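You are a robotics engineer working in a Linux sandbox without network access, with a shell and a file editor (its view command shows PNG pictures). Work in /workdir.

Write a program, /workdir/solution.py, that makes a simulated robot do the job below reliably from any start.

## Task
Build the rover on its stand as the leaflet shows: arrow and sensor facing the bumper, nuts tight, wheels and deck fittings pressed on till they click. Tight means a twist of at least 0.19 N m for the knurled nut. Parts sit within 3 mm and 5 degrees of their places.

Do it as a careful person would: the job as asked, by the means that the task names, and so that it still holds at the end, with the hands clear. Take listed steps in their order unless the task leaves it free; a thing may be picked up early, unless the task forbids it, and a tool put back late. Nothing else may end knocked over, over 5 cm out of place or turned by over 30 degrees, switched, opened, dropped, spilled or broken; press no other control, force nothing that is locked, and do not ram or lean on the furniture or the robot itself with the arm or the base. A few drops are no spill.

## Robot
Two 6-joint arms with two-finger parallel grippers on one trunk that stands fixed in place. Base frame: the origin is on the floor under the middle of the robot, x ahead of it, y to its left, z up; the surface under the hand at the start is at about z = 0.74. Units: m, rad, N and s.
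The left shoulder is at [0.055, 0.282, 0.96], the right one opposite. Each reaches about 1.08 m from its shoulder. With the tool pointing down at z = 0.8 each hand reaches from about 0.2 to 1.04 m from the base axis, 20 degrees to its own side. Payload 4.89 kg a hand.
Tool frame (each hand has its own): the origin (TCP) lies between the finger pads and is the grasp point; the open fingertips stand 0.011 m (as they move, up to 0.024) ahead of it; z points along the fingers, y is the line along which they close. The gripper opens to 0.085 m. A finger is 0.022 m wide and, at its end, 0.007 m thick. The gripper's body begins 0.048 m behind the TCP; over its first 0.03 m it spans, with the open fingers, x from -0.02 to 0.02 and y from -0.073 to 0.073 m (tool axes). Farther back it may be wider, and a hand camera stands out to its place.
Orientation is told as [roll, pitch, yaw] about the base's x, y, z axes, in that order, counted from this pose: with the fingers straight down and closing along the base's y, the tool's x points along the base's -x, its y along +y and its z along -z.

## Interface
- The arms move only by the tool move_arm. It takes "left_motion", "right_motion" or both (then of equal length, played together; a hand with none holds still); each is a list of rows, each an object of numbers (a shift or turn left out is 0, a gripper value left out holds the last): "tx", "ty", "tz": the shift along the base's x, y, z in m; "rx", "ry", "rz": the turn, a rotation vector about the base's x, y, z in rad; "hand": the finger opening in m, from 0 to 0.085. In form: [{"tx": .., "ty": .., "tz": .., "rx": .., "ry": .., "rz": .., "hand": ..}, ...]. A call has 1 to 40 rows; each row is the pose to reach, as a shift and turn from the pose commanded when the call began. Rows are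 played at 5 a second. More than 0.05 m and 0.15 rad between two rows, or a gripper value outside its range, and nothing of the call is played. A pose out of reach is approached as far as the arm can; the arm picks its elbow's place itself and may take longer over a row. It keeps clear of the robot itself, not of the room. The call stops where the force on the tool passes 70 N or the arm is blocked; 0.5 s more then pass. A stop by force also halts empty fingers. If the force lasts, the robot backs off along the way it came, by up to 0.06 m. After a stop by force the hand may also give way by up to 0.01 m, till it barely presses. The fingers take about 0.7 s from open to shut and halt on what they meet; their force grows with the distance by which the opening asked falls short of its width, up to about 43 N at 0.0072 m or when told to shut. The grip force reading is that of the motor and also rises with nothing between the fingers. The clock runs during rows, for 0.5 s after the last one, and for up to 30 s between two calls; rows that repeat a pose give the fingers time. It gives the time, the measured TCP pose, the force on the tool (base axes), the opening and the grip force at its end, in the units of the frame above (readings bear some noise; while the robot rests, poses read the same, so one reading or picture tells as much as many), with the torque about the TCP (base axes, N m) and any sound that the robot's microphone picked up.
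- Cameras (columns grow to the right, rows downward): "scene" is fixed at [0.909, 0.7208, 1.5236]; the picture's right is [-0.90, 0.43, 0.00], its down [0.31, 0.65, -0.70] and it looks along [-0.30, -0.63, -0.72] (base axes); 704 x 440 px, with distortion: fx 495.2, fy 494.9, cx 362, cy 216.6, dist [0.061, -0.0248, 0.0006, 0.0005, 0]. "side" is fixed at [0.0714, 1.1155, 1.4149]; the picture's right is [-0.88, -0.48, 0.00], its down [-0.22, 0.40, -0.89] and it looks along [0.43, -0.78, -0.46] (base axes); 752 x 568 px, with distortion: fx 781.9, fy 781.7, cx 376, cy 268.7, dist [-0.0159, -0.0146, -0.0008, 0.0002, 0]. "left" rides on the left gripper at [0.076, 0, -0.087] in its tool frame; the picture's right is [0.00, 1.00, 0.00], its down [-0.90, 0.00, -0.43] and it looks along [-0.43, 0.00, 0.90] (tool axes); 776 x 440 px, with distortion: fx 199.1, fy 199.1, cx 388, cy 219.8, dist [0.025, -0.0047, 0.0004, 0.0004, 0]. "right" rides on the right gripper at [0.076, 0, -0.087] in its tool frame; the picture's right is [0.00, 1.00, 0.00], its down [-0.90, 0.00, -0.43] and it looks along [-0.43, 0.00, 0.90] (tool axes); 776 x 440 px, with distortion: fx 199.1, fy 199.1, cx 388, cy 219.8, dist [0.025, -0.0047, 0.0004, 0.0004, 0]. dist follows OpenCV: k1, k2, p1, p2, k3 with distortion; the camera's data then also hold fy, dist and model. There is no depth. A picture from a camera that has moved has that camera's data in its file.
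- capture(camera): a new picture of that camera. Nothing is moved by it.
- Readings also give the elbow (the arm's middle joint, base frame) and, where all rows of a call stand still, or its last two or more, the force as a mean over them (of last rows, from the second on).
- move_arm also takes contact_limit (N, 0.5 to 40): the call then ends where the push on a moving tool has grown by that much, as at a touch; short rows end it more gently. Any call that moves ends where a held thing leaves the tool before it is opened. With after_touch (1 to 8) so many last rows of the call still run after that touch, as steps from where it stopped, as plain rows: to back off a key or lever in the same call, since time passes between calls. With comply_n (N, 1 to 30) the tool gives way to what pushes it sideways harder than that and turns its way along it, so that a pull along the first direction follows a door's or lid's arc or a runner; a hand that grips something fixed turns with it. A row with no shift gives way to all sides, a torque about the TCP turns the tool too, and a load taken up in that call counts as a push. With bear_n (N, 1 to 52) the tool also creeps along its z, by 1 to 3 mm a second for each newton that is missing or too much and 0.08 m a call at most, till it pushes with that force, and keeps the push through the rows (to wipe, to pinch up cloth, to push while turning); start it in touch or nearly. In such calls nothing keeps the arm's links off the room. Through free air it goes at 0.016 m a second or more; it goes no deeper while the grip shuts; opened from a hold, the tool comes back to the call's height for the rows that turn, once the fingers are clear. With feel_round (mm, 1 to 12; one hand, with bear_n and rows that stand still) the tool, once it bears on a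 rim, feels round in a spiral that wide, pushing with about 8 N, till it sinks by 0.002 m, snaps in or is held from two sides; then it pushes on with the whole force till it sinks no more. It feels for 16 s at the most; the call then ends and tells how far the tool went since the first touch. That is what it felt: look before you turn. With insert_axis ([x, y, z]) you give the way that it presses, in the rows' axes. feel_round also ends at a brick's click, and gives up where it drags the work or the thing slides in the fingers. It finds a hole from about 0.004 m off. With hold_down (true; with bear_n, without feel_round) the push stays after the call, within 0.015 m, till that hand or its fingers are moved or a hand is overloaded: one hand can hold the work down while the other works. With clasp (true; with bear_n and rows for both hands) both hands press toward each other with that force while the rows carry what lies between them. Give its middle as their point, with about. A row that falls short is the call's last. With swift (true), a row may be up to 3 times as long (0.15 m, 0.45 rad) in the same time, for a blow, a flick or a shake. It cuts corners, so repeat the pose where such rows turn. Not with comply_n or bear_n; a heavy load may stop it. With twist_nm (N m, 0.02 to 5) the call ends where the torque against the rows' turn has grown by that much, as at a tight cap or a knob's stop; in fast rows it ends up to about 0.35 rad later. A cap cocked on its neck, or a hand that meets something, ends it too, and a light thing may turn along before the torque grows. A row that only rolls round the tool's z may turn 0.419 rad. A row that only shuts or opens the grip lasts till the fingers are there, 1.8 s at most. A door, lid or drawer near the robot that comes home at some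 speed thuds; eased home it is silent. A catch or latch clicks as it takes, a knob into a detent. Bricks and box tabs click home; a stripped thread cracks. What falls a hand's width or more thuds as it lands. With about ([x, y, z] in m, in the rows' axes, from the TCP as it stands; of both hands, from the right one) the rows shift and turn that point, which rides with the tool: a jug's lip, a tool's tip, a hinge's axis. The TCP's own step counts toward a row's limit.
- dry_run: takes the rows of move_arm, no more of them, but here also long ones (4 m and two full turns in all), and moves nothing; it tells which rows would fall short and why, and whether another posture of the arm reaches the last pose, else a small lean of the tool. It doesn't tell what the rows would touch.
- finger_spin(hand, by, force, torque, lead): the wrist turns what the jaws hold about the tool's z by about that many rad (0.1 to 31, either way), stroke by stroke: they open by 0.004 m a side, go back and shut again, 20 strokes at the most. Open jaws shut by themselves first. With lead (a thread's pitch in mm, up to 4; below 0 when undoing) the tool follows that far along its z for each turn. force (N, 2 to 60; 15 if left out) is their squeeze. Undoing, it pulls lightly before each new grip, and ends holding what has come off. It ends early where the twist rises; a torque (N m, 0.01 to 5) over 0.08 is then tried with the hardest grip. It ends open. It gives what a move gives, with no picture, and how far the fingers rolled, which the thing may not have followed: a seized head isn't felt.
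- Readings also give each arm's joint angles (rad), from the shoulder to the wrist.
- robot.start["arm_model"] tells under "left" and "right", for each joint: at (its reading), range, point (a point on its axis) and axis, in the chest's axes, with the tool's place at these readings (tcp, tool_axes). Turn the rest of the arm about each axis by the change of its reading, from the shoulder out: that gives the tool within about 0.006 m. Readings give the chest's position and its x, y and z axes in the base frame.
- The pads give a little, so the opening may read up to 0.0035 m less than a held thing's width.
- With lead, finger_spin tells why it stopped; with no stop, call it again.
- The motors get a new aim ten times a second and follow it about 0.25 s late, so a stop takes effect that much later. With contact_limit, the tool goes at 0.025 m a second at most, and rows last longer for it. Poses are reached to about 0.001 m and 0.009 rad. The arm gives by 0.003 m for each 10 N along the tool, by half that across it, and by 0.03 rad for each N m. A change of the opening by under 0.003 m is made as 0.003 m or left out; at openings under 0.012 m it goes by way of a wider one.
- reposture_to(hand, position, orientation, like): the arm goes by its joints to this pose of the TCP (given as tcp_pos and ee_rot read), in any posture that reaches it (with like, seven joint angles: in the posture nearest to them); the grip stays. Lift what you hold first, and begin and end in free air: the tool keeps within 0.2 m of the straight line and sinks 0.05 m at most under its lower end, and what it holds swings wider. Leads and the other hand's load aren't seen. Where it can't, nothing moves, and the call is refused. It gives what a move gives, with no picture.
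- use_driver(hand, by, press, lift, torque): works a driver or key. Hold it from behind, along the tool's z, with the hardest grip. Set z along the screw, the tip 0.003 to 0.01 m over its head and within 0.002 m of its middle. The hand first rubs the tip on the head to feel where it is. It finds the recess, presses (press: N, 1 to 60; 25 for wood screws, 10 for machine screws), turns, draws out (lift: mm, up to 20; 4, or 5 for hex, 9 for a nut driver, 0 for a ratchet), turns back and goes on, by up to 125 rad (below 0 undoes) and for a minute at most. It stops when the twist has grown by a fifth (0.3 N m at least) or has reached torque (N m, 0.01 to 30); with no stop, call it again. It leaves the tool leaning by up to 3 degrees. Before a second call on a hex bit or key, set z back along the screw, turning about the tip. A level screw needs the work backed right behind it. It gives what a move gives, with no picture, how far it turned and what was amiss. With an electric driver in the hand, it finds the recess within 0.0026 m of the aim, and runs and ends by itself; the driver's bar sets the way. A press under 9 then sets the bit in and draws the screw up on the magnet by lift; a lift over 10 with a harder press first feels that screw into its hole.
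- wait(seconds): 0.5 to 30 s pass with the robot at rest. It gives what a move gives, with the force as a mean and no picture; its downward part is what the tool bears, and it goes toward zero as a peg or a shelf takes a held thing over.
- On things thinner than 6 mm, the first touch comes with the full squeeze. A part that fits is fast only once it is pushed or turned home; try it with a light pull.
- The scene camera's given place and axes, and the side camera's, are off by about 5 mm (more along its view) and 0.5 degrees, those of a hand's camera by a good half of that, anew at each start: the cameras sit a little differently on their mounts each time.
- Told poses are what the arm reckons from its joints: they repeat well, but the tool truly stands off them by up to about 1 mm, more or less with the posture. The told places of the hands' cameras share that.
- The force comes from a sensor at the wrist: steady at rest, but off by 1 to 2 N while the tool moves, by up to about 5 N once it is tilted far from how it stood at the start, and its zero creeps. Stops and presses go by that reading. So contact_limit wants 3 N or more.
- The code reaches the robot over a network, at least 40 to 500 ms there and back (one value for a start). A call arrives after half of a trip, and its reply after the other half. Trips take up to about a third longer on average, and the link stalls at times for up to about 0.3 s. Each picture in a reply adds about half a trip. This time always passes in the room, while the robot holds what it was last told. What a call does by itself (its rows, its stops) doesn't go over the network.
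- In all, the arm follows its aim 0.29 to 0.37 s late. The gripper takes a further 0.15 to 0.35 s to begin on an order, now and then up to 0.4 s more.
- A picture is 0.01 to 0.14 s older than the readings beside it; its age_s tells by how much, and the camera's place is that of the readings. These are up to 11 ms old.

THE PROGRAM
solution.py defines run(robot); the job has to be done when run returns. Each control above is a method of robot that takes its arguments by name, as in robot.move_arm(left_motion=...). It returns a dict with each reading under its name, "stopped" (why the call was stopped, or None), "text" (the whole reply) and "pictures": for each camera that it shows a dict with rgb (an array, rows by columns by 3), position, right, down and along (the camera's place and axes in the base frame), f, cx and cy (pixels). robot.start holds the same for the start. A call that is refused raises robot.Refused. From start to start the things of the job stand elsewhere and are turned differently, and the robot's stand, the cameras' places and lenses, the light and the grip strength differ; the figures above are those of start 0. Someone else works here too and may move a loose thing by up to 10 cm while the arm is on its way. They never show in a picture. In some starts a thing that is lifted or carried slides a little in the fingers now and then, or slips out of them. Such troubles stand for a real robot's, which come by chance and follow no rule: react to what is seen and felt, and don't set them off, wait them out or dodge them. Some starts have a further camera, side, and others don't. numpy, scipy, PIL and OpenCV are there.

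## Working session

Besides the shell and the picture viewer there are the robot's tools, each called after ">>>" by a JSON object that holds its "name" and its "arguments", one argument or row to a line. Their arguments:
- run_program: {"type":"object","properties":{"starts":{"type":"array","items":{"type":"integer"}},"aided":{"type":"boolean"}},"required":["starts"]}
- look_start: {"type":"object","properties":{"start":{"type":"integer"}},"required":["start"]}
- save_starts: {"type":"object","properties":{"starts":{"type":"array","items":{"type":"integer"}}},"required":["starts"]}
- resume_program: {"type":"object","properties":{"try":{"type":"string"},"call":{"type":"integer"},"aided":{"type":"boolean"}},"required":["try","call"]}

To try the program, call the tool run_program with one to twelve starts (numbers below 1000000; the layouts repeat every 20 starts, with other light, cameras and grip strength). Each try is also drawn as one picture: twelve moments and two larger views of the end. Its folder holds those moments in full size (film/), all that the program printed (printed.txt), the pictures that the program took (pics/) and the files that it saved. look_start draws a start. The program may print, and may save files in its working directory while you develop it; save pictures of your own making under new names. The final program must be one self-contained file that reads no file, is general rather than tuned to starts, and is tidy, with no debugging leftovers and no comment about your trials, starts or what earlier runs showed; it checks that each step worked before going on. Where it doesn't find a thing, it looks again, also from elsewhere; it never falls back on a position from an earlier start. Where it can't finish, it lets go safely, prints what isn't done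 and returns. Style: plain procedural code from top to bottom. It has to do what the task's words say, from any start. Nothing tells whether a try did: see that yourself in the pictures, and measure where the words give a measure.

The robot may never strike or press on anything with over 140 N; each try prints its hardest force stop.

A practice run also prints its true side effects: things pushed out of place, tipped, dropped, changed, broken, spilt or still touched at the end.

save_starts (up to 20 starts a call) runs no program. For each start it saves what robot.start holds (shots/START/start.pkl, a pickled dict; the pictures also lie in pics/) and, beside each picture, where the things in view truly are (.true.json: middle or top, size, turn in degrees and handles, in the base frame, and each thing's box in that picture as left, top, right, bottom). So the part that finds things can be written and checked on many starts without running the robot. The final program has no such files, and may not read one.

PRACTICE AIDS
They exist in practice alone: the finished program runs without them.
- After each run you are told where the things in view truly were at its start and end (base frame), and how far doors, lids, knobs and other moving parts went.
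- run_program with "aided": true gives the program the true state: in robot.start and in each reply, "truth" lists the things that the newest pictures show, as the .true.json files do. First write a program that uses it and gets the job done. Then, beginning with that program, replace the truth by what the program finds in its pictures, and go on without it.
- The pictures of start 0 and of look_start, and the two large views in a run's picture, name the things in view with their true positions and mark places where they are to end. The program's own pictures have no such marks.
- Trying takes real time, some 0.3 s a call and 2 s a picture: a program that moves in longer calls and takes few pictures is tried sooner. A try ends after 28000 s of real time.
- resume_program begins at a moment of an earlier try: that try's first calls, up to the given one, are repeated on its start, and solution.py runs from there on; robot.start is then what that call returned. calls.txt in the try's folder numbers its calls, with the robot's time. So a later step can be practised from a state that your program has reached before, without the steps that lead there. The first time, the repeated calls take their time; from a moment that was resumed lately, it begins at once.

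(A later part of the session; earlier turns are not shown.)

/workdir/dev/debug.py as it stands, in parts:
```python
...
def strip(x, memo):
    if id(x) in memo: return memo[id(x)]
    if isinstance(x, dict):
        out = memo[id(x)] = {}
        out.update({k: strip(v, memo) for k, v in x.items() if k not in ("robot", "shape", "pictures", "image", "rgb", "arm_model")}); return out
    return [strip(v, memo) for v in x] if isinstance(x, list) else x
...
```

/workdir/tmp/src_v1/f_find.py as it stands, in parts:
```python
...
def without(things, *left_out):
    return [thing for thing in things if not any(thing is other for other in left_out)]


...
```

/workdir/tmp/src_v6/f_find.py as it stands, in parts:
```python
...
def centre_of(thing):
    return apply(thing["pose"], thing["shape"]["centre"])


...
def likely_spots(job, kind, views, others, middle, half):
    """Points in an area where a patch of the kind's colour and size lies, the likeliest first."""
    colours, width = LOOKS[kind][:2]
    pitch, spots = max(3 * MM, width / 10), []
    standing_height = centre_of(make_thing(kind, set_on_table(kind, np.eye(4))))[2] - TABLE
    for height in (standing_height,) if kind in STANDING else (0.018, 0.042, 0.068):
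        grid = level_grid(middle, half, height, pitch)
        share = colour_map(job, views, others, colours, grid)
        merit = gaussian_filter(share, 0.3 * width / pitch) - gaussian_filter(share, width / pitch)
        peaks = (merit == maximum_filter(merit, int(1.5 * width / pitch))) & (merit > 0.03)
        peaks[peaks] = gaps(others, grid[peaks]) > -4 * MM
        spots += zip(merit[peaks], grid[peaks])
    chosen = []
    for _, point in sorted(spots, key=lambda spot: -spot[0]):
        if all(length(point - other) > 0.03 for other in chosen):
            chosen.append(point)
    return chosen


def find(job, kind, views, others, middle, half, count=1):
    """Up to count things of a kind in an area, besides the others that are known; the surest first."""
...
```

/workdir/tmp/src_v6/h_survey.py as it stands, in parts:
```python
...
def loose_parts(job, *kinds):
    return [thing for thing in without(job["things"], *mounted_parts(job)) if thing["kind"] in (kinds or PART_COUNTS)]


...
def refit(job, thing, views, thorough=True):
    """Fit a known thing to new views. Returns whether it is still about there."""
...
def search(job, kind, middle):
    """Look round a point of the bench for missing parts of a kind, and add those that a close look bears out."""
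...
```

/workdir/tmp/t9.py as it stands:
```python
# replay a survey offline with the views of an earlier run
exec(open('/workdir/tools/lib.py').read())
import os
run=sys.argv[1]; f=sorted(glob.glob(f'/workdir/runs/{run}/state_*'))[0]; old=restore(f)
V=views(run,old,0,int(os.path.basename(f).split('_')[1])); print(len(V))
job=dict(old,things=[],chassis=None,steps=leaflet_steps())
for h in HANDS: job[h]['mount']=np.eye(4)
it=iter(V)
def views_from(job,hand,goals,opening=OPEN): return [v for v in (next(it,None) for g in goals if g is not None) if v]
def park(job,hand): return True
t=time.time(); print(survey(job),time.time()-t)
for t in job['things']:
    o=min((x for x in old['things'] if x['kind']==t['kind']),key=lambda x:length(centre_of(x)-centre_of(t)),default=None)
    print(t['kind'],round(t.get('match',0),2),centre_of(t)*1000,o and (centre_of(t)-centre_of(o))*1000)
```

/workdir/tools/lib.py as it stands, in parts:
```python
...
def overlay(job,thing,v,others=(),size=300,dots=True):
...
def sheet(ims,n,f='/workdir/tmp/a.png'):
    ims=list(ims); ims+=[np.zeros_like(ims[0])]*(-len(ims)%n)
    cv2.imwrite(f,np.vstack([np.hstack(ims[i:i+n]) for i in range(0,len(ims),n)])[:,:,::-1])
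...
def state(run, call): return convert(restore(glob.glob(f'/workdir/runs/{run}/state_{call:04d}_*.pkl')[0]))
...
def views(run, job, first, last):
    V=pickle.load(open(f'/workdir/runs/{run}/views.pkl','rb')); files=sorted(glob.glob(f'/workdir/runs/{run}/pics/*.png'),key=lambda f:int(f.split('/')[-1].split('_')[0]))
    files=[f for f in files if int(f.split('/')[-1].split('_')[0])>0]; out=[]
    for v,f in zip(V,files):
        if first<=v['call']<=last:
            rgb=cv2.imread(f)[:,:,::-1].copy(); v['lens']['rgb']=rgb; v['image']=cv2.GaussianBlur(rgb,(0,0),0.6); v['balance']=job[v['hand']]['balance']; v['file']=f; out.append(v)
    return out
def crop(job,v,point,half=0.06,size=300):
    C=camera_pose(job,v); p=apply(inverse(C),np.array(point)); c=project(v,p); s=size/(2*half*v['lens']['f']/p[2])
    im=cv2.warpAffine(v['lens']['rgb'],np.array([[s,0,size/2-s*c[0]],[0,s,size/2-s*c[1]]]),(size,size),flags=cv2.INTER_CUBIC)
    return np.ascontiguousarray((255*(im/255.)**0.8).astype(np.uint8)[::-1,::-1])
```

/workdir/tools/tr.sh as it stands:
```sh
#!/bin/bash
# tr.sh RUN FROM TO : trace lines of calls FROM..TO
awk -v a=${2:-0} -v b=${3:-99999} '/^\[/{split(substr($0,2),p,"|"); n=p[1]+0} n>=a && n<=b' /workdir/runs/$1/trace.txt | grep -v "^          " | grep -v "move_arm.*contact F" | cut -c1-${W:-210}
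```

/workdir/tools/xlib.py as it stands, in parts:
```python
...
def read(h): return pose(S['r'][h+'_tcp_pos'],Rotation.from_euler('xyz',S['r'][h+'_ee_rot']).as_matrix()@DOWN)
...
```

```bash
cd /workdir && sed -i 's/else (0.018, 0.042, 0.068):/else (0.008, 0.02, 0.042, 0.068):/' src/f_find.py && cat > tmp/t8.py <<'E'
exec(open('/workdir/tools/lib.py').read())
run='022_start319'
job=state(run,803); V=views(run,job,790,797); false=loose_parts(job,'antenna')[0]; job['things']=without(job['things'],false)
mid=np.array([.530,-.079,.8])
for i in range(2): print([(round(float(t['match']),2),centre_of(t)*1000) for t in find(job,'antenna',V,job['things'],mid,(0.2,0.25),2)])
job=state(run,935); V=views(run,job,936,941); b=loose_parts(job,'beacon')[0]; print(refit(job,b,V),b['match'])
sheet([crop(job,v,centre_of(b),0.03,300) for v in V]+[overlay(job,b,v,without(job['things'],b)) for v in V],3)
E
export OMP_NUM_THREADS=1 OPENBLAS_NUM_THREADS=1; python3 tmp/t8.py; python3 tmp/t9.py 021_start208; tools/odd.sh "022_*" | cut -c1-220 | head -90
```

```text
[(0.8, array([520.61, -79.3 , 745.51]))]
[(0.78, array([521.59, -79.33, 745.68]))]
True 1.3007073819721258
30
True 59.220391035079956
chassis 0.89 [597.19  90.64 775.23] [-0.01  0.01 -0.03]
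leaflet 0.91 [898.27 105.73 869.43] [ 4.78  2.54 -1.07]
bin 0.62 [ 832.85 -495.83  781.87] [-4.85  2.73  1.38]
walls 0 [ 538.51  -21.17 1188.95] [0.82 2.4  0.96]
deck 1.14 [730.2  319.47 761.97] [-0.04  0.03  0.03]
motor 0.94 [654.68 -90.18 761.94] [ 0.01 -0.04  0.03]
motor 0.89 [570.06 270.31 762.24] [-0.03  0.03  0.02]
motor 0.86 [569.63 -90.3  761.96] [-0.   -0.03  0.02]
motor 0.82 [655.35 270.54 762.07] [-0.02  0.04 -0.01]
wheel 0.92 [ 568.81 -189.89  777.19] [-0.02 -0.01  0.07]
wheel 0.91 [ 655.39 -189.76  777.39] [ 0.   -0.02  0.04]
wheel 0.78 [569.11 369.75 777.04] [-0.03  0.03  0.04]
wheel 0.77 [654.51 369.89 776.7 ] [-0.07  0.02  0.03]
left tray 0 [649.69 364.27 744.35] [-0.03  0.04  0.  ]
right tray 0 [ 649.61 -183.94  748.85] [-0.01 -0.04  0.  ]
antenna 1.04 [ 737.28 -239.45  794.83] [-0.02 -0.03  0.11]
battery 1.26 [523.81 478.78 760.89] [-0.04  0.02  0.07]
sensor 1.15 [ 772.88 -207.36  761.15] [-0.12 -0.14  0.05]
board 1.05 [713.01 -47.61 764.84] [-0.05 -0.32  0.49]
beacon 1.22 [ 639.69 -226.86  758.91] [-0.05 -0.05  0.06]
nut 1.03 [ 697.31 -343.16  751.06] [ 0.38 -0.06 -1.11]
nut 0.83 [ 786.96 -324.81  752.74] [-1.01 -0.33  1.51]
--- 022_start300
[76|153]  seated front left motor False [ 20.6 147.6 -16.2][-0.6 -1.1 -2.7]
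[109|213]  seated front right motor False [  23.8 -143.1  -17.1][-0.2 -0.7 -0. ]
[142|275]  seated rear left motor False [ -1.  144.2 -16.5][-0.5 -1.6 -2.5]
[177|338]  seated rear right motor False [   2.  -142.2  -17.3][-0.4 -1.6  0.2]
[210|397]  seated battery False [-84.7 392.3 -18.5][-7.1 -9.2 66.2]
[242|464]  seated deck False [128.5 228.5 -34.6][ 0.1  0.1 87.7]
[277|529]  seated front nut False [  59.7 -325.1  -52.8][ 0.2 -1.   0. ]
[313|754]  seated rear nut False [   9.3 -322.9  -51.8][-1.6 -1.  -0.2]
[348|974]  seated front left wheel False [ 21.4 215.3  -0.8][ 0.2  0.2 -1. ]
[390|1043]  seated front right wheel False [  24.  -212.3   -2.4][0.4 0.3 0.5]
[465|1183]  seated rear left wheel False [ -0.2 213.9  -1.5][-0.9 -0.4 -1.5]
[498|1243]  seated rear right wheel False [   3.8 -210.2   -2. ][ 0.2 -0.5  0.2]
[574|1390]  seated board False [ 135.7 -175.6  -42.3][-0.8  0.4  0.9]
[618|1462]  seated sensor False [  85.1 -429.2  -43.9][-51.4 -69.6 -58.2]
[662|1539]  seated antenna False [  93.7 -346.2  -41.4][-0.1 -0.3 -0.3]
[700|1597]  plan right beacon REST least 0.8 cost 2.34 w 18 pick spin 10 lean 15 room [2.] place spin 0 lean 0 room [10.2] grip [-
[729|1662]  seated beacon False [-219.3  -53.4  -50.7][  0.1 -92.5   0.2]
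[732|1666]  right {} | heard: thud stopped in row 3 (right hand): the held thing left the tool;  F [-1.4, 2.8, -0.2] w 0.0
[732|1666]  travel failed right [698.3  56.1 855.7][-179.7  -59.7  102.6] at [448.8  20.8 925.2][177.6  32.2 178.8]
[734|1670]  search beacon [427.   19.6 959.2]
[763|1709]  seated beacon False [-242.1  -44.1  -50.9][-0.5 92.2 -0.8]
[783|1756]  right FEEL the right tool went since the first touch: [0.0065, 0.0009, -0.0018] stopped in row 2 (right hand): it sank
[816|1794]  press/ease False 
[828|1836]  right FEEL the right tool went since the first touch: [-0.0019, -0.0007, -0.0042] F [1.4, -3.5, 10.9] w 0.0177
[851|1863]  press/ease False 
[887|1916]  press/ease False 
[922|1968]  press/ease False 
[923|1971]  put_aside
[942|2007]  seated beacon False [-212.1  -55.1  -52.4][ 0.  -0.1 -0.5]
--- 022_start301
[76|167]  seated front left motor False [-10.3 132.7 -17.2][-0.5 -1.1 -5.3]
[109|234]  seated front right motor False [  24.  -142.6  -16.5][-0.4 -0.3 -0. ]
[142|301]  seated rear left motor False [-32.3 124.9 -16.8][-0.4 -1.  -5.1]
[177|372]  seated rear right motor False [   2.2 -142.5  -16.3][-0.4 -0.9  0.1]
[210|439]  seated battery False [ 99.2 356.3 -17.3][-0.4 -1.1 -6.3]
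[242|513]  seated deck False [ 99.4 206.1 -34.2][-0.1 -0.1 85.2]
[276|581]  seated front nut False [  -3.  -116.3  -58.7][-15.6  -6.   -0.3]
[310|798]  seated rear nut False [-154.  -368.4  -51.7][0.1 0.1 0.5]
[345|1021]  seated front left wheel False [ -5.2 200.5  -2.3][-0.1  0.2 -4.6]
[378|1084]  seated front right wheel False [  23.9 -212.3   -1.5][ 0.  -0.3  0.8]
[456|1239]  seated rear left wheel False [-27.4 195.6  -2.6][-1.  -0.4 -4.1]
[491|1310]  seated rear right wheel False [   3.5 -210.    -1.5][ 0.  -0.4  1. ]
[569|1470]  seated board False [ 135.1 -175.2  -42.5][-0.9 -0.8  1.1]
[616|1560]  seated sensor False [  89.3 -358.5  -43.2][-64.3 -63.4 -72.2]
[658|1643]  seated antenna False [  92.9 -345.9  -42. ][-0.1 -0.   0.4]
[694|1704]  plan right beacon REST least 0.8 cost 1.94 w 35 pick spin 69 lean 2 room [5.1] place spin 0 lean 0 room [7.9] grip [  
[720|1767]  seated beacon False [-229.   -63.2  -51.4][-92.    0.    0.3]
--- 022_start302
[76|152]  seated front left motor False [ 27.7 110.5 -17.4][-0.8 -2.   3. ]
[109|212]  seated front right motor False [  23.8 -142.2  -17. ][-0.6 -1.4  0.2]
[142|268]  seated rear left motor False [  5.5 115.2 -16.9][-0.9 -0.9  3.4]
[177|328]  seated rear right motor False [   1.8 -142.2  -16.6][-0.9 -1.9 -0.3]
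[210|387]  seated battery False [-57.8 341.  -17. ][ -0.7  -0.3 -68.5]
[242|446]  seated deck False [131.7 207.4 -34.1][ 0.1 -0.  93.4]
[262|486]  left FEEL the left tool went since the first touch: [-0.0016, 0.001, -0.0065] stopped in row 2 (left hand): it sank and
[283|518]  seated front nut False [   0.9 -340.2  -51.9][-0.8  0.8 -0.2]
[311|724]  plan right nut REST least 0.8 cost 0.45 w 25 pick spin -40 lean 3 room [4.1] place spin -0 lean 0 room [6.5] grip [-0. 
[345|788]  seated rear nut False [-262.5  -69.5  -60.6][-0.4  0.9 -0.4]
[383|1008]  seated front left wheel False [ 20.2 179.5  -2.3][0.5 0.2 4.6]
[416|1066]  seated front right wheel False [  23.7 -210.8   -2.3][-0.4 -0.2  1.2]
[490|1195]  seated rear left wheel False [ -2.2 185.4  -2. ][ 0.1 -0.3  4.7]
[523|1254]  seated rear right wheel False [   2.8 -209.7   -2.1][-0.  -0.4  0.9]
[599|1394]  seated board False [ 150.6 -116.2  -48.6][-15.4  30.  164.7]
[638|1456]  plan right sensor REST least 0.8 cost 1.43 w 45 pick spin 61 lean 27 room [2.8] place spin 0 lean 23 room [9.3] grip [
[673|1533]  seated sensor False [-115.1  -71.2  -52.5][ -1.1 -82.6   1.1]
[710|1593]  seems gone antenna
[710|1593]  pick False w 0.0212
[716|1601]  refit antenna False -0.30 [ 838.5 -189.7  759.2][  0.2  -0.1 -89.7] moved [0. 0. 0.]
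[716|1601]  search antenna [ 838.4 -189.7  794.8]
[745|1646]  seated antenna False [  81.6 -342.   -32.9][ 25.9 -98.4  -0.4]
[784|1717]  plan right beacon REST least 0.8 cost 1.93 w 35 pick spin -10 lean 1 room [3.4] place spin 0 lean 0 room [5.9] grip [ 
[811|1780]  seated beacon False [-227.9  -64.2  -51.3][-92.1   0.8  -0.1]
--- 022_start303
[76|158]  seated front left motor False [ 55.4 123.3 -16.5][-0.6 -2.4 -9.6]
[109|218]  seated front right motor False [  23.2 -142.8  -17.4][-0.   0.6  0.4]
[129|253]  right FEEL the right tool went since the first touch: [0.0008, 0.0004, -0.0079] stopped in row 2 (right hand): it sank 
[150|288]  seated rear left motor False [-135.4  137.6  -16.1][-0.4 -0.6 -9.2]
[185|350]  seated rear right motor False [   0.9 -142.4  -17.3][-0.1 -0.4 -0.2]
[218|413]  seated battery False [-43.3 387.5 -17. ][ 0.3 -1.6  8. ]
[250|481]  seated deck False [ 81.3 198.5 -34.1][ 0.2 -0.2 80.4]
[285|550]  seated front nut False [ 149.3 -339.8  -52.4][-1.7  1.4 -0.4]
[316|763]  quick beacon False -0.48 [ 634.9 -362.2  758.7][  91.8   56.6 -152.2] moved [0. 0. 0.]
[316|763]  seems gone beacon
[316|763]  refit beacon False -0.48 [ 634.9 -362.2  758.7][  91.8   56.6 -152.2] moved [0. 0. 0.]
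[323|776]  seated rear nut False [ -75.7 -415.1  -51. ][-0.8 -1.6  0.1]
[358|1001]  seated front left wheel False [ 67.3 191.7  -2.6][-0.8  0.5 -9.8]
[391|1059]  seated front right wheel False [  22.1 -211.8   -2.1][0.1 0.3 0.7]
[466|1194]  seated rear left wheel False [-122.6  206.    -1.8][-1.  -0.5 -9.8]
[499|1260]  seated rear right wheel False [   2.7 -210.7   -2.6][ 0.2 -0.3  0.2]
```

View /workdir/tmp/a.png

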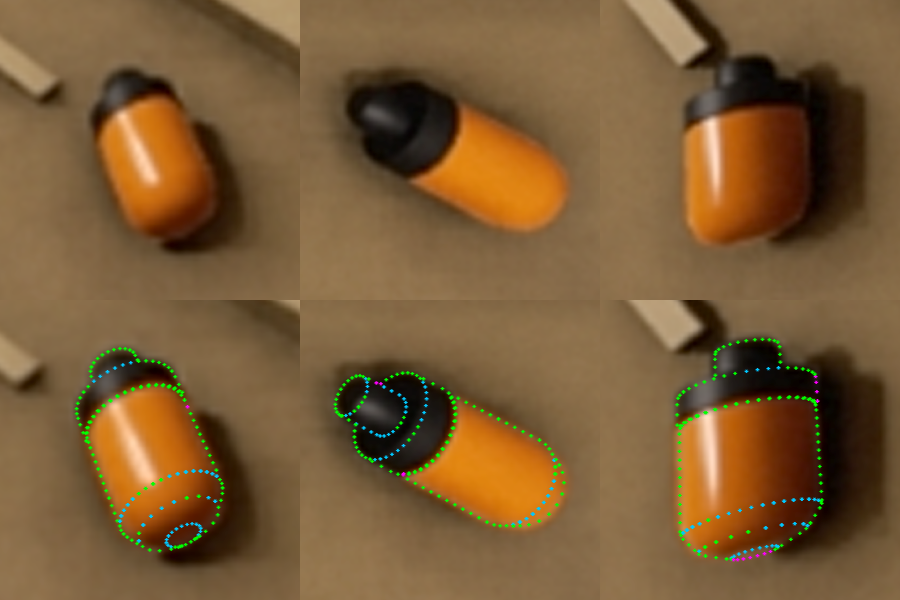

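```bash
cd /workdir && cat tools/odd.sh; tools/tr.sh 022_start300 735 975 | cut -c1-250 | head -150
```

```text
#!/bin/bash
# odd.sh RUNGLOB : unusual lines of traces
for d in /workdir/runs/$1; do echo "--- $(basename $d)"; grep -v "^          " $d/trace.txt | grep -v "move_arm.*contact F" | grep -E "False|failed|thud|left the tool|pop|put_aside|seems gone|search|REST|refused|passed its limit|out of reach|feel_round|blocked|Traceback|Error|plan None" | sed 's/the commanded pose is now the measured one//; s/np.float64//g; s/move_arm //; s/{.bear_n.: 8, .feel_round.: 3, .insert_axis.*\]} |/FEEL/' | cut -c1-${W:-130}; done
[742|1677]  find beacon [(np.float64(1.25), array([462. ,  30.6, 749.4]))]
[748|1685]  refit beacon True 1.29 [451.8  30.8 749.4][109.8 -82.8  70. ] moved [ 0.1  0.  -0.3]
[748|1685] == beacon real 3544s
[756|1696]  refit beacon True 1.23 [451.7  31.  749.2][106.7 -82.9  73.4] moved [-0.1  0.2 -0.2]
[756|1696]  plan right beacon seat least 0.8 cost 2.06 w 18 pick spin 0 lean 32 room [1.8] place spin 103 lean 60 room [2.4] grip [12.1  0.  29.9] 0.6s
[762|1708]  approach right short -0.1 off [ 0.1 -0.1 -0.3][0.1 0.1 0.1] F [1.  1.3 1. ]
[763|1709]  pick True w 0.0177
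[763|1709]  seated beacon False [-242.1  -44.1  -50.9][-0.5 92.2 -0.8]
[772|1729]  rover True 0.59 [-0.8 -0.3 -0.2][ 0.1  0.1 -0.1] helper [-0.5 -0.  -0.2]
[772|1729]  line_up True grip change [0.1 0.  0.7][ 0.  -1.1 -0. ] [0.99, 0.97] w 0.0177
[775|1738]  approach right short 8.3 off [ 0.  -0.1  8.3][ 0.2  0.3 -0. ] F [1.8 2.6 3.5]
[782|1746]  press/ease 0.003659236710175602 
[783|1756]  move_arm right {'bear_n': 8, 'feel_round': 3, 'insert_axis': [-0.0029153245276581593, -0.0004128083522288397, -0.9999956652266864]} | the right tool went since the first touch: [0.0065, 0.0009, -0.0
[816|1794]  press/ease False 
[824|1809]  rover True 0.59 [0.1 0.3 0.2][0.  0.1 0.6] helper [-0.2  0.2  0.2]
[824|1809]  line_up True grip change [-2.6 -0.2 -5.2][-0.  -8.1  0.1] [0.18, 0.56] w 0.0177
[827|1818]  approach right short 5.6 off [-0.2  0.3  5.6][ 0.2 -0.2  0.1] F [2.  1.6 4.1]
[828|1836]  move_arm right {'bear_n': 8, 'feel_round': 3, 'insert_axis': [-0.004155694362152212, 0.00034133037386441684, -0.9999913068111863]} | the right tool went since the first touch: [-0.0019, -0.0007, -0.
[851|1863]  press/ease False 
[860|1879]  rover True 0.57 [-0.   0.3 -0.1][ 0.  -0.   0.1] helper [-0.2  0.  -0.2]
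[860|1879]  line_up True grip change [-0.9 -0.1  0.8][-0.  1.  0.] [0.53, 0.53] w 0.0177
[863|1888]  approach right short 1.5 off [ 0.6 -0.6  1.5][0.3 0.1 0.1] F [1.5 1.6 5.9]
[887|1916]  press/ease False 
[895|1931]  rover True 0.57 [ 0.  -0.1  0. ][-0.   0.   0.1] helper [-0.3  0.1 -0.2]
[895|1931]  line_up True grip change [-0.2 -0.2  0. ][-0.  -0.6  0. ] [0.55, 0.49] w 0.0177
[898|1940]  approach right short 1.7 off [0.3 0.1 1.7][ 0.3 -0.1 -0.1] F [1.3 2.  6.7]
[922|1968]  press/ease False 
[923|1971]  put_aside
[928|1983]  approach right short 13.0 off [-0.   0.2 13. ][-0.3  0.1  0.2] F [0.4 1.7 1.1]
[930|1986] == beacon real 4390s
[936|1993]  refit beacon True 1.27 [481.2  20.8 747.6][-0.3  0.4 69.1] moved [15.3  0.5 -7.3]
[936|1993]  plan right beacon seat least -0.4 cost 0.59 w 18 pick spin 6 lean 1 room [12.] place spin -83 lean 0 room [3.] grip [ 0.   0.  35.4] 4.2s
[941|2006]  approach right short 0.1 off [0.6 0.1 0.1][ 0.1  0.1 -0.1] F [0.  1.7 0.5]
[942|2007]  pick True w 0.018
[942|2007]  seated beacon False [-212.1  -55.1  -52.4][ 0.  -0.1 -0.5]
[951|2025]  rover True 0.69 [0.7 0.7 0.1][-0.  -0.   0.2] helper [ 0.6  0.2 -0.3]
[951|2025]  line_up True grip change [0.1 0.  0.7][0.  0.9 0. ] [1.03, 1.04] w 0.018
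[954|2034]  approach right short 2.6 off [ 0.5 -0.2  2.6][ 0.   0.2 -0.1] F [-0.8  1.2  4.4]
[961|2043]  move_arm right {} | heard: snap F [-3.5, -1.2, 17.2] w 0.018
[965|2047]  press/ease True 
[974|2060]  quick beacon True 1.22 [693.9  76.7 801.1][ 0.7 -0.3  7.9] moved [0.  1.  1.9]
[974|2060]  seated beacon True [0.2 0.1 0.8][ 0.9 -0.1  0.1]
[975|2066]  cpu {'call': 6, 'travel': 9, 'fit_edges': 90, 'refined': 36, 'best_fit': 45, 'find': 33, 'fit_camera': 16, 'survey': 61, 'look_round': 13, 'refit': 26, 'plan_move': 58, 'whole_rover': 8, 'follow_rov
```

```bash
cd /workdir && awk '/^\[775\|/,/^\[851\|/' runs/022_start300/trace.txt | cut -c1-420 | head -70; ls runs/022_start300/sheet_07*
```

```text
[775|1738]  move_arm right {'contact_limit': 5} | stopped in row 16 (right hand): contact F [1.8, 2.6, 3.5] w 0.0177
[775|1738]  approach right short 8.3 off [ 0.  -0.1  8.3][ 0.2  0.3 -0. ] F [1.8 2.6 3.5]
[782|1746]  press/ease 0.003659236710175602 
          [0. 0. 0.][ 0.1 -0.2 -0.3] 
          [ 0.   0.  -0.1][-0.2 -0.2  2.7] 
          [ 0.  -0.1 -0.1][-0.8 -0.2  4.6] 
          [ 0.1 -0.1 -0.2][-0.5 -0.6  4.8] 
          [ 0.  -0.1 -0.1][-1.2 -0.3  7.4] 
          [ 0.  -0.1 -0.1][-1.1 -0.4  7.4] 
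          [-0.2 -0.1  0. ][1.8 0.2 4.7]
[783|1756]  move_arm right {'bear_n': 8, 'feel_round': 3, 'insert_axis': [-0.0029153245276581593, -0.0004128083522288397, -0.9999956652266864]} | the right tool went since the first touch: [0.0065, 0.0009, -0.0018] stopped in row 2 (right hand): it sank and bears again, or is held from two sides; the commanded pose is now the measured one F [1.8, 1.9, 3.1] w 0.018
[816|1794]  press/ease False 
          [-0.5  0.   0. ][ 0.1 -0.5 -0.1] 
          [-0.5 -0.1 -0.1][-0.1 -0.6  2.5] 
          [-0.4 -0.2 -0.2][-0.7 -0.7  4.8] 
          [-0.5 -0.4 -0.4][-1.8 -1.5  9. ] 
          [-0.5 -0.7 -0.6][-2.3 -1.7 11.3] 
          [-0.9 -1.  -0.9][-2.8 -1.9 13.5] 
          [-1.  -1.4 -1.4][-1.8 -2.7 15.8] 
          [-1.  -2.2 -1.7][-1.1 -3.6 17.4] 
          [-0.8 -3.1 -2.3][-1.8 -5.8 19.2] 
          [-0.5 -4.3 -3.3][-0.4 -5.7 18.9] 
          [-0.4 -5.2 -4.3][-0.4 -6.2 20.4] 
          [ 0.  -6.2 -5.3][-0.3 -8.  20.7] 
          [ 0.1 -7.2 -7.1][ 0.4 -7.8 20.5] 
          [ 0.2 -8.7 -9.8][-1.1 -9.5 17.1] 
          [  0.   -8.8 -10. ][ 0.4 -6.1 17.5] 
          [  0.   -8.8 -10.1][-0.4 -6.  22.1] 
          [  0.   -8.9 -10.2][ 0.4 -3.5 24.4] 
          [  0.   -8.9 -10.3][-0.1 -3.7 26.8] 
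          [  0.   -9.  -10.3][ 0.4 -1.2 28.7] 
          [  0.   -9.  -10.4][-0.4 -0.9 31. ] 
          [  0.   -9.1 -10.5][-1.  -1.3 35.2] 
          [ -0.1  -8.8 -10.1][ 3.1  0.3 17.8] 
          [ 0.  -8.7 -9.9][3.5 0.3 6.5] 
          [-0.1 -8.7 -9.8][1.8 0.3 4.8] 
          [-0.4 -8.8 -9.7][ 1.5 -0.1  2.5] 
          [-0.4 -8.8 -9.7][ 1.6 -0.1  2.4] 
          [-0.2 -8.5 -9.6][ 0.3 -1.9  0.6] 
          [-0.1 -8.2 -7.8][ 0.8 -0.2  0.2] 
          [-0.3 -8.2 -7.1][ 0.6 -0.4 -0.6] 
          [-0.2 -8.2 -5.2][ 0.3 -0.6  0. ] 
          [ 0.1 -8.2 -4.1][ 0.6 -0.9  0.1] 
          [-0.2 -8.3 -3.1][ 0.4 -1.  -0.1] 
          [-0.3 -8.4 -9.5][-0.4 -0.7  2.6]
[824|1809]  rover True 0.59 [0.1 0.3 0.2][0.  0.1 0.6] helper [-0.2  0.2  0.2]
[824|1809]  line_up True grip change [-2.6 -0.2 -5.2][-0.  -8.1  0.1] [0.18, 0.56] w 0.0177
[827|1818]  move_arm right {'contact_limit': 5} | stopped in row 19 (right hand): contact F [2.0, 1.6, 4.1] w 0.0177
[827|1818]  approach right short 5.6 off [-0.2  0.3  5.6][ 0.2 -0.2  0.1] F [2.  1.6 4.1]
[828|1836]  move_arm right {'bear_n': 8, 'feel_round': 3, 'insert_axis': [-0.004155694362152212, 0.00034133037386441684, -0.9999913068111863]} | the right tool went since the first touch: [-0.0019, -0.0007, -0.0042] F [1.4, -3.5, 10.9] w 0.0177
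[851|1863]  press/ease False 
runs/022_start300/sheet_0717_beacon.jpg
runs/022_start300/sheet_0748_beacon.jpg
```

View /workdir/runs/022_start300/sheet_0748_beacon.jpg

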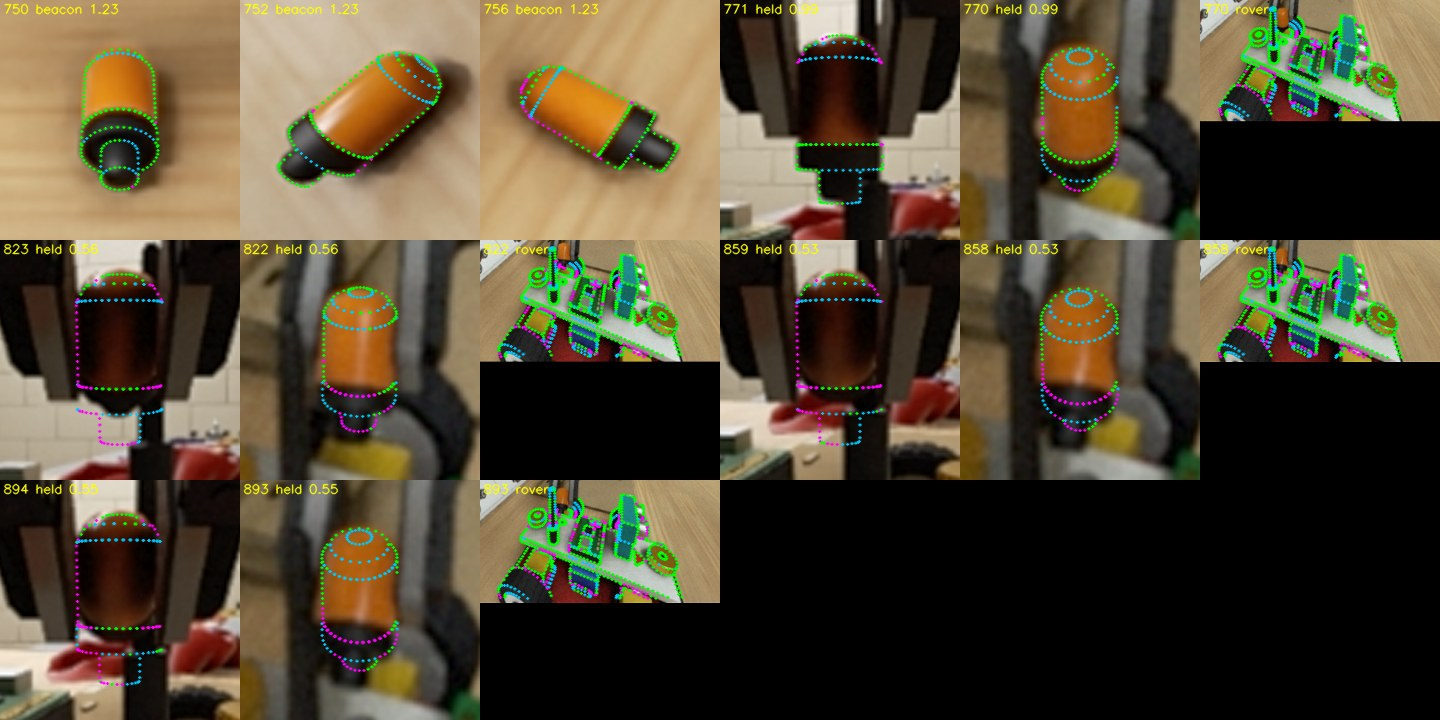

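```bash
cd /workdir && python3 - <<'E'
import glob,re
for f in sorted(glob.glob('runs/019*/trace.txt')+glob.glob('runs/02*/trace.txt')):
    L=[l for l in open(f) if not l.startswith('          ')]; step=''
    for i,l in enumerate(L):
        if '== ' in l: step=l.split('== ')[1].split(' real')[0].strip()
        if 'feel_round' in l:
            m=re.search(r'touch: (\[.*?\])(.*?)(; the comm| F \[)',l)
            prev=[x for x in L[max(0,i-4):i] if 'approach' in x]; lu=[x for x in L[max(0,i-7):i] if 'line_up' in x]
            nxt=next((x for x in L[i+1:] if re.search('press/ease (T|F)|seated|line_up|finger_spin|search',x)),'')
            print(f.split('/')[1][4:],step,'|',lu and lu[-1].split('line_up')[1].strip()[17:80],'|',prev and prev[-1].split('short')[1].split()[0],m and m.group(1),m and m.group(2)[30:62],'->',nxt.split(']',1)[1].strip()[:40] if nxt else '')
E
sed -i 's/| grep -v "move_arm.\*contact F" |/| grep -v "move_arm.*contact F" | grep -vE "seated .* False \\[.*[0-9]{2}\\.[0-9 ]*\\]\\[" |/' tools/odd.sh; tools/odd.sh "022_start30[2-9] /workdir/runs/022_start31[01]" | cut -c1-150
```

```text
start104 rear left motor | [-1.2  0.2  1.4][-0.1 -0.7 -0. ] [0.79, 0.8] w 0.026 | 9.3 [0.0002, -0.0012, -0.0075]  it sank and bears again, or is  -> seated rear left motor True [-0.1 -0.4  
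start114 beacon | [ 0.2  0.3 -1. ][-0.  -1.3 -0. ] [0.91, 0.96] w 0.0177 | 5.9 [-0.0014, -0.0011, -0.0007]  -> press/ease True
start116 beacon | [ 0.8  0.3 -0.8][ 0.1  2.3 -0.1] [0.85, 0.65] w 0.0176 | 8.2 [-0.0001, -0.0011, -0.005] : it sank and bears again, or is -> press/ease True
start117 deck | [-0.2  0.3 -0.1][-0.1 -0.1  0.1] [1.01, 1.01] w 0.0559 | 7.1 [0.0024, 0.0015, -0.0037]  it sank and bears again, or is  -> seated deck True [ 0.4  0.3 -0.2][-0.1 -
start219 board | [-0.5  0.1  0.4][ 0.1 -0.7 -0.2] [0.57, 0.49] w 0.0502 | 9.0 [-0.0004, 0.0004, -0.0015]  it sank and bears again, or is  -> press/ease True
start203 deck | [-0.   0.3 -0.4][-0.1  0.  -0.1] [0.95, 0.95] w 0.056 | 4.3 [-0.0027, 0.0008, -0.0035]  it sank and bears again, or is  -> seated deck True [-0.7  0.2  0.2][ 0.1 -
start229 deck | [-0.6  0.3  0.6][-0.4  0.1 -0.2] [1.0, 1.0] w 0.0559 | 4.1 [-0.0008, 0.0007, -0.0033]  it sank and bears again, or is  -> seated deck True [-0.4  0.4 -0.2][-0.  -
start300 beacon | [0.1 0.  0.7][ 0.  -1.1 -0. ] [0.99, 0.97] w 0.0177 | 8.3 [0.0065, 0.0009, -0.0018] : it sank and bears again, or is -> press/ease False
start300 beacon | [-2.6 -0.2 -5.2][-0.  -8.1  0.1] [0.18, 0.56] w 0.0177 | 5.6 [-0.0019, -0.0007, -0.0042]  -> press/ease False
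start302 deck | [ 0.1  0.2 -0.1][ 0.1 -0.2 -0.2] [1.05, 1.05] w 0.0562 | 7.1 [-0.0016, 0.001, -0.0065]  it sank and bears again, or is  -> seated deck True [-0.8  0.6  0.2][ 0.1 -
start303 front right motor | [-0.7 -0.   0.7][ 0.2 -0.3  0. ] [0.83, 0.82] w 0.026 | 9.4 [0.0008, 0.0004, -0.0079] : it sank and bears again, or is -> seated front right motor True [0.7 0.6 0
start310 deck | [-0.2  0.3 -0.2][-0.1 -0.1 -0.1] [1.18, 1.18] w 0.0562 | 4.6 [-0.0004, -0.0007, -0.0036]  it sank and bears again, or is  -> seated deck True [ 0.  -0.1 -0. ][ 0.1 -
start310 board | [0.2 0.4 0. ][ 0.2 -0.9 -0.2] [0.87, 0.88] w 0.0382 | 9.0 [-0.0001, -0.002, -0.0001] : it sank and bears again, or is -> press/ease True
--- 022_start302
[262|486]  left FEEL the left tool went since the first touch: [-0.0016, 0.001, -0.0065] stopped in row 2 (left hand): it sank and
[311|724]  plan right nut REST least 0.8 cost 0.45 w 25 pick spin -40 lean 3 room [4.1] place spin -0 lean 0 room [6.5] grip [-0. 
[383|1008]  seated front left wheel False [ 20.2 179.5  -2.3][0.5 0.2 4.6]
[416|1066]  seated front right wheel False [  23.7 -210.8   -2.3][-0.4 -0.2  1.2]
[490|1195]  seated rear left wheel False [ -2.2 185.4  -2. ][ 0.1 -0.3  4.7]
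[523|1254]  seated rear right wheel False [   2.8 -209.7   -2.1][-0.  -0.4  0.9]
[638|1456]  plan right sensor REST least 0.8 cost 1.43 w 45 pick spin 61 lean 27 room [2.8] place spin 0 lean 23 room [9.3] grip [
[710|1593]  seems gone antenna
[710|1593]  pick False w 0.0212
[716|1601]  refit antenna False -0.30 [ 838.5 -189.7  759.2][  0.2  -0.1 -89.7] moved [0. 0. 0.]
[716|1601]  search antenna [ 838.4 -189.7  794.8]
[784|1717]  plan right beacon REST least 0.8 cost 1.93 w 35 pick spin -10 lean 1 room [3.4] place spin 0 lean 0 room [5.9] grip [ 
--- 022_start303
[129|253]  right FEEL the right tool went since the first touch: [0.0008, 0.0004, -0.0079] stopped in row 2 (right hand): it sank 
[316|763]  quick beacon False -0.48 [ 634.9 -362.2  758.7][  91.8   56.6 -152.2] moved [0. 0. 0.]
[316|763]  seems gone beacon
[316|763]  refit beacon False -0.48 [ 634.9 -362.2  758.7][  91.8   56.6 -152.2] moved [0. 0. 0.]
[358|1001]  seated front left wheel False [ 67.3 191.7  -2.6][-0.8  0.5 -9.8]
[391|1059]  seated front right wheel False [  22.1 -211.8   -2.1][0.1 0.3 0.7]
[466|1194]  seated rear left wheel False [-122.6  206.    -1.8][-1.  -0.5 -9.8]
[499|1260]  seated rear right wheel False [   2.7 -210.7   -2.6][ 0.2 -0.3  0.2]
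[613|1460]  plan right sensor REST least 0.8 cost 1.26 w 45 pick spin 0 lean 8 room [6.7] place spin 90 lean 8 room [9.2] grip [51
--- 022_start305
[246|456]  left {} | stopped in row 1 (left hand): the held thing left the tool;  F [-0.7, 0.1, -0.1] w 0.0
[246|456]  travel failed left [700.   40.5 842.9][-180.    -0.2  179.8] at [810.  264.  856.1][-179.5   -0.3  -82. ]
[248|460]  search deck [809.7 264.  896.2]
[336|765]  plan right nut REST least 0.8 cost 1.35 w 25 pick spin 160 lean 23 room [2.2] place spin -45 lean 45 room [4.7] grip [-
[403|1050]  seated front left wheel False [ -3.  180.8  -2.6][ 0.1  0.5 10.2]
[436|1107]  seated front right wheel False [  23.5 -211.3   -1.5][1.2 0.1 0.7]
[511|1247]  seated rear left wheel False [-25.9 195.5  -3. ][ 0.4  0.2 10.2]
[544|1304]  seated rear right wheel False [   4.1 -210.2   -0.8][ 0.6 -0.5  0.9]
[663|1504]  plan right sensor REST least 0.8 cost 1.59 w 45 pick spin -108 lean 25 room [3.5] place spin 90 lean 23 room [9.3] gri
[776|1713]  plan right beacon REST least 0.8 cost 2.01 w 35 pick spin -30 lean 2 room [3.3] place spin 90 lean 0 room [7.9] grip [
[832|1827]  cpu {'call': 5, 'travel': 8, 'fit_edges': 84, 'refined': 36, 'best_fit': 50, 'find': 38, 'fit_camera': 15, 'survey': 6
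--- 022_start306
[210|386]  pick False w 0.0773
[282|527]  quick nut False 0.54 [ 622.3 -295.4  747.1][-46.7 -10.5 151.8] moved [0. 0. 0.]
[317|747]  plan right nut REST least 0.8 cost 0.90 w 25 pick spin 66 lean 16 room [3.7] place spin -0 lean 30 room [4.8] grip [-1.
[382|1022]  seated front left wheel False [ -8.9 178.8  -2. ][-0.3 -0.3  6.6]
[415|1080]  seated front right wheel False [  24.1 -211.6   -2.9][ 2.  -0.3 -0.1]
[490|1212]  seated rear left wheel False [-31.1 188.4  -1.7][0.4 0.4 7.1]
[523|1273]  seated rear right wheel False [   3.9 -210.7   -2.4][ 1.3 -0.4  1. ]
[733|1628]  plan right beacon REST least 0.8 cost 2.18 w 18 pick spin 71 lean 14 room [4.] place spin 0 lean 15 room [6.] grip [-1
[745|1667]  right {} | heard: thud stopped in row 12 (right hand): the held thing left the tool;  F [0.4, -1.3, 0.2] w 0.0
[745|1667]  travel failed right [466.7  70.4 802. ][ 180.  -15. -180.] at [497.9  41.5 882.7][-179.9  -14.  -174.5]
[745|1667]  put_aside
[747|1671]  search beacon [507.4  42.5 921.6]
--- 022_start307
[111|220]  pick False w 0.0329
[117|226]  refit motor False -0.55 [ 619.9 -155.   761.9][  0.4   0.4 179.9] moved [0. 0. 0.]
[117|226]  search motor [ 619.9 -141.3  761.8]
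[137|257]  plan right motor REST least 0.8 cost 1.13 w 25 pick spin 90 lean 1 room [2.8] place spin -0 lean 0 room [6.3] grip [18.
[402|1068]  seated front left wheel False [ 19.1 200.6  -1.4][0.1 0.4 4.7]
[435|1125]  seated front right wheel False [  23.2 -212.1   -1.8][ 0.1  0.2 -0.4]
[510|1266]  seated rear left wheel False [ -2.6 207.2  -1.7][-0.1 -0.2  3.5]
[543|1325]  seated rear right wheel False [   2.8 -211.2   -1.4][0.3 0.3 0.1]
[675|1545]  plan right sensor REST least 0.8 cost 1.49 w 45 pick spin 57 lean 23 room [3.5] place spin 90 lean 8 room [11.7] grip 
--- 022_start308
[277|525]  plan right nut REST least 0.8 cost 1.84 w 25 pick spin 101 lean 6 room [1.6] place spin -60 lean 60 room [4.6] grip [-4
[335|802]  plan right nut REST least 0.8 cost 1.52 w 25 pick spin 155 lean 23 room [2.2] place spin -45 lean 45 room [4.] grip [-2
[403|1085]  seated front left wheel False [ 21.8 211.2  -1.2][ 0.3 -0.2  0.5]
[436|1142]  seated front right wheel False [  21.5 -211.3   -2.7][ 0.8 -0.4 -0.5]
[510|1277]  seated rear left wheel False [ -0.3 211.9  -1.2][0.1 0.1 0.8]
[543|1337]  seated rear right wheel False [   1.8 -210.4   -2.4][ 0.2 -0.1  0.2]
[655|1536]  quick beacon False 0.00 [ 647.3 -234.3  758.4][-103.7   87.4   32.6] moved [0. 0. 0.]
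[655|1536]  plan right sensor REST least 0.8 cost 1.39 w 45 pick spin 159 lean 18 room [3.6] place spin 0 lean 7 room [11.4] grip 
--- 022_start309
[136|258]  quick deck False 0.70 [879.7 167.9 753.9][-5.2 -4.8 94.8] moved [0. 0. 0.]
[204|375]  quick deck False 0.59 [879.7 167.9 753.9][-5.2 -4.8 94.8] moved [0. 0. 0.]
[286|529]  right {} | stopped in row 6 (right hand): the held thing left the tool;  F [1.2, 0.5, 0.6] w 0.0
[286|529]  travel failed right [672.4 -59.5 861.4][ 179.9   -0.1 -175. ] at [ 670.5 -288.4  843.3][ 174.4    5.9 -143.5]
[288|532]  search nut [ 669.5 -294.1  882.9]
[342|773]  plan right nut REST least 0.8 cost 0.55 w 25 pick spin 90 lean 7 room [3.1] place spin -0 lean 15 room [4.5] grip [-3.2
[353|801]  right {} | stopped in row 15 (right hand): the held thing left the tool;  F [0.2, -0.5, 1.7] w 0.0
[353|801]  travel failed right [ 566.9 -129.8  800. ][180. -15. 180.] at [ 571.1 -134.7  860.2][ 179.9  -14.6 -178.6]
[353|801]  put_aside
[355|804]  search nut [ 581.1 -134.4  898.8]
[421|1059]  seated front left wheel False [ 11.6 192.2  -0.7][-0.1  0.2  1.8]
[454|1117]  seated front right wheel False [  23.5 -211.9   -2.7][0.1 0.1 1.2]
[533|1260]  seated rear left wheel False [ -9.9 195.   -1.3][-0.  -0.1  1.7]
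[566|1324]  seated rear right wheel False [   1.7 -210.6   -2. ][-0.  -0.2  0.8]
[676|1524]  search sensor [ 725.8 -143.1  784. ]
[696|1548]  quick beacon False -0.50 [ 838.1 -403.   757.9][ -90.5   28.8 -122.7] moved [0. 0. 0.]
[696|1548]  seems gone beacon
[696|1548]  refit beacon False -0.50 [ 838.1 -403.   757.9][ -90.5   28.8 -122.7] moved [0. 0. 0.]
[744|1629]  travel failed right [ 873.4 -393.   830.4][-179.6   15.  -167.2] at [ 874.  -393.4  853.6][-179.6   15.1 -167.2]
[744|1629]  pick False w 0.022
[751|1639]  refit antenna False -0.27 [ 888.2 -390.2  758.4][  0.    0.4 102.7] moved [0. 0. 0.]
[751|1639]  search antenna [ 888.1 -390.   794.1]
[772|1664]  plan right antenna REST least -0.4 cost 2.52 w 13 pick spin 75 lean 5 room [3.5] place spin 0 lean 4 room [5.4] grip [
[875|1863]  cpu {'call': 6, 'travel': 9, 'fit_edges': 93, 'refined': 45, 'best_fit': 67, 'find': 54, 'fit_camera': 15, 'survey': 7
--- 022_start310
[178|376]  right {} | stopped in row 1 (right hand): the held thing left the tool;  F [-0.4, 0.1, -0.5] w 0.0
[178|376]  travel failed right [653.4  -0.9 831.7][180.   -0.2 -90. ] at [ 650.7 -133.5  861.8][-178.7   -0.7  -87.3]
[180|380]  search motor [ 649.8 -133.   901.8]
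[296|626]  left FEEL the left tool went since the first touch: [-0.0004, -0.0007, -0.0036] stopped in row 2 (left hand): it sank a
[320|671]  right {} | stopped in row 1 (right hand): the held thing left the tool;  F [-1.9, 0.4, 0.3] w 0.0
[320|671]  travel failed right [522.4  40.4 862.1][-179.8   -0.1 -179.1] at [ 793.9 -178.5  817.7][-175.8  -13.   170.4]
[322|675]  search nut [ 803.4 -177.1  856.6]
[342|703]  plan right nut REST least 0.8 cost 0.91 w 26 pick spin 74 lean 0 room [2.2] place spin 4 lean 3 room [7.7] grip [-0.1  
[364|747]  plan right nut REST least -0.4 cost 3.25 w 25 pick spin -35 lean 60 room [1.4] place spin -45 lean 30 room [4.3] grip [
[386|801]  plan right nut REST least -0.4 cost 1.60 w 25 pick spin -45 lean 45 room [3.1] place spin -0 lean 45 room [4.] grip [ 2
[484|1311]  seated front left wheel False [-10.9 200.8  -3.1][-0.7 -0.   3.8]
[517|1376]  seated front right wheel False [  23.1 -205.9   -2.5][1.  0.3 2.4]
[593|1529]  seated rear left wheel False [-32.4 206.6  -2. ][-0.2  0.1  3.5]
[626|1598]  seated rear right wheel False [   2.7 -200.4   -1.9][0.3 0.  3.4]
[715|1790]  right FEEL the right tool went since the first touch: [-0.0001, -0.002, -0.0001] stopped in row 2 (right hand): it san
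[865|2070]  cpu {'call': 6, 'travel': 8, 'fit_edges': 85, 'refined': 37, 'best_fit': 49, 'find': 37, 'fit_camera': 17, 'survey': 6
--- 022_start311
[72|164]  seems gone motor
[72|164]  pick False w 0.0333
[362|1049]  seated front left wheel False [-16.4 195.8  -0.8][-1.4  0.2 -3.9]
[395|1114]  seated front right wheel False [  23.7 -210.2   -4.4][0.5 0.3 0.1]
[471|1269]  seated rear left wheel False [-37.6 190.1  -0.9][-1.2  0.  -5. ]
[504|1335]  seated rear right wheel False [   2.9 -210.2   -3.4][-0.3 -0.2  0.1]
[618|1548]  plan right sensor REST least 0.8 cost 1.41 w 45 pick spin -69 lean 8 room [5.4] place spin 90 lean 8 room [11.7] grip 
```

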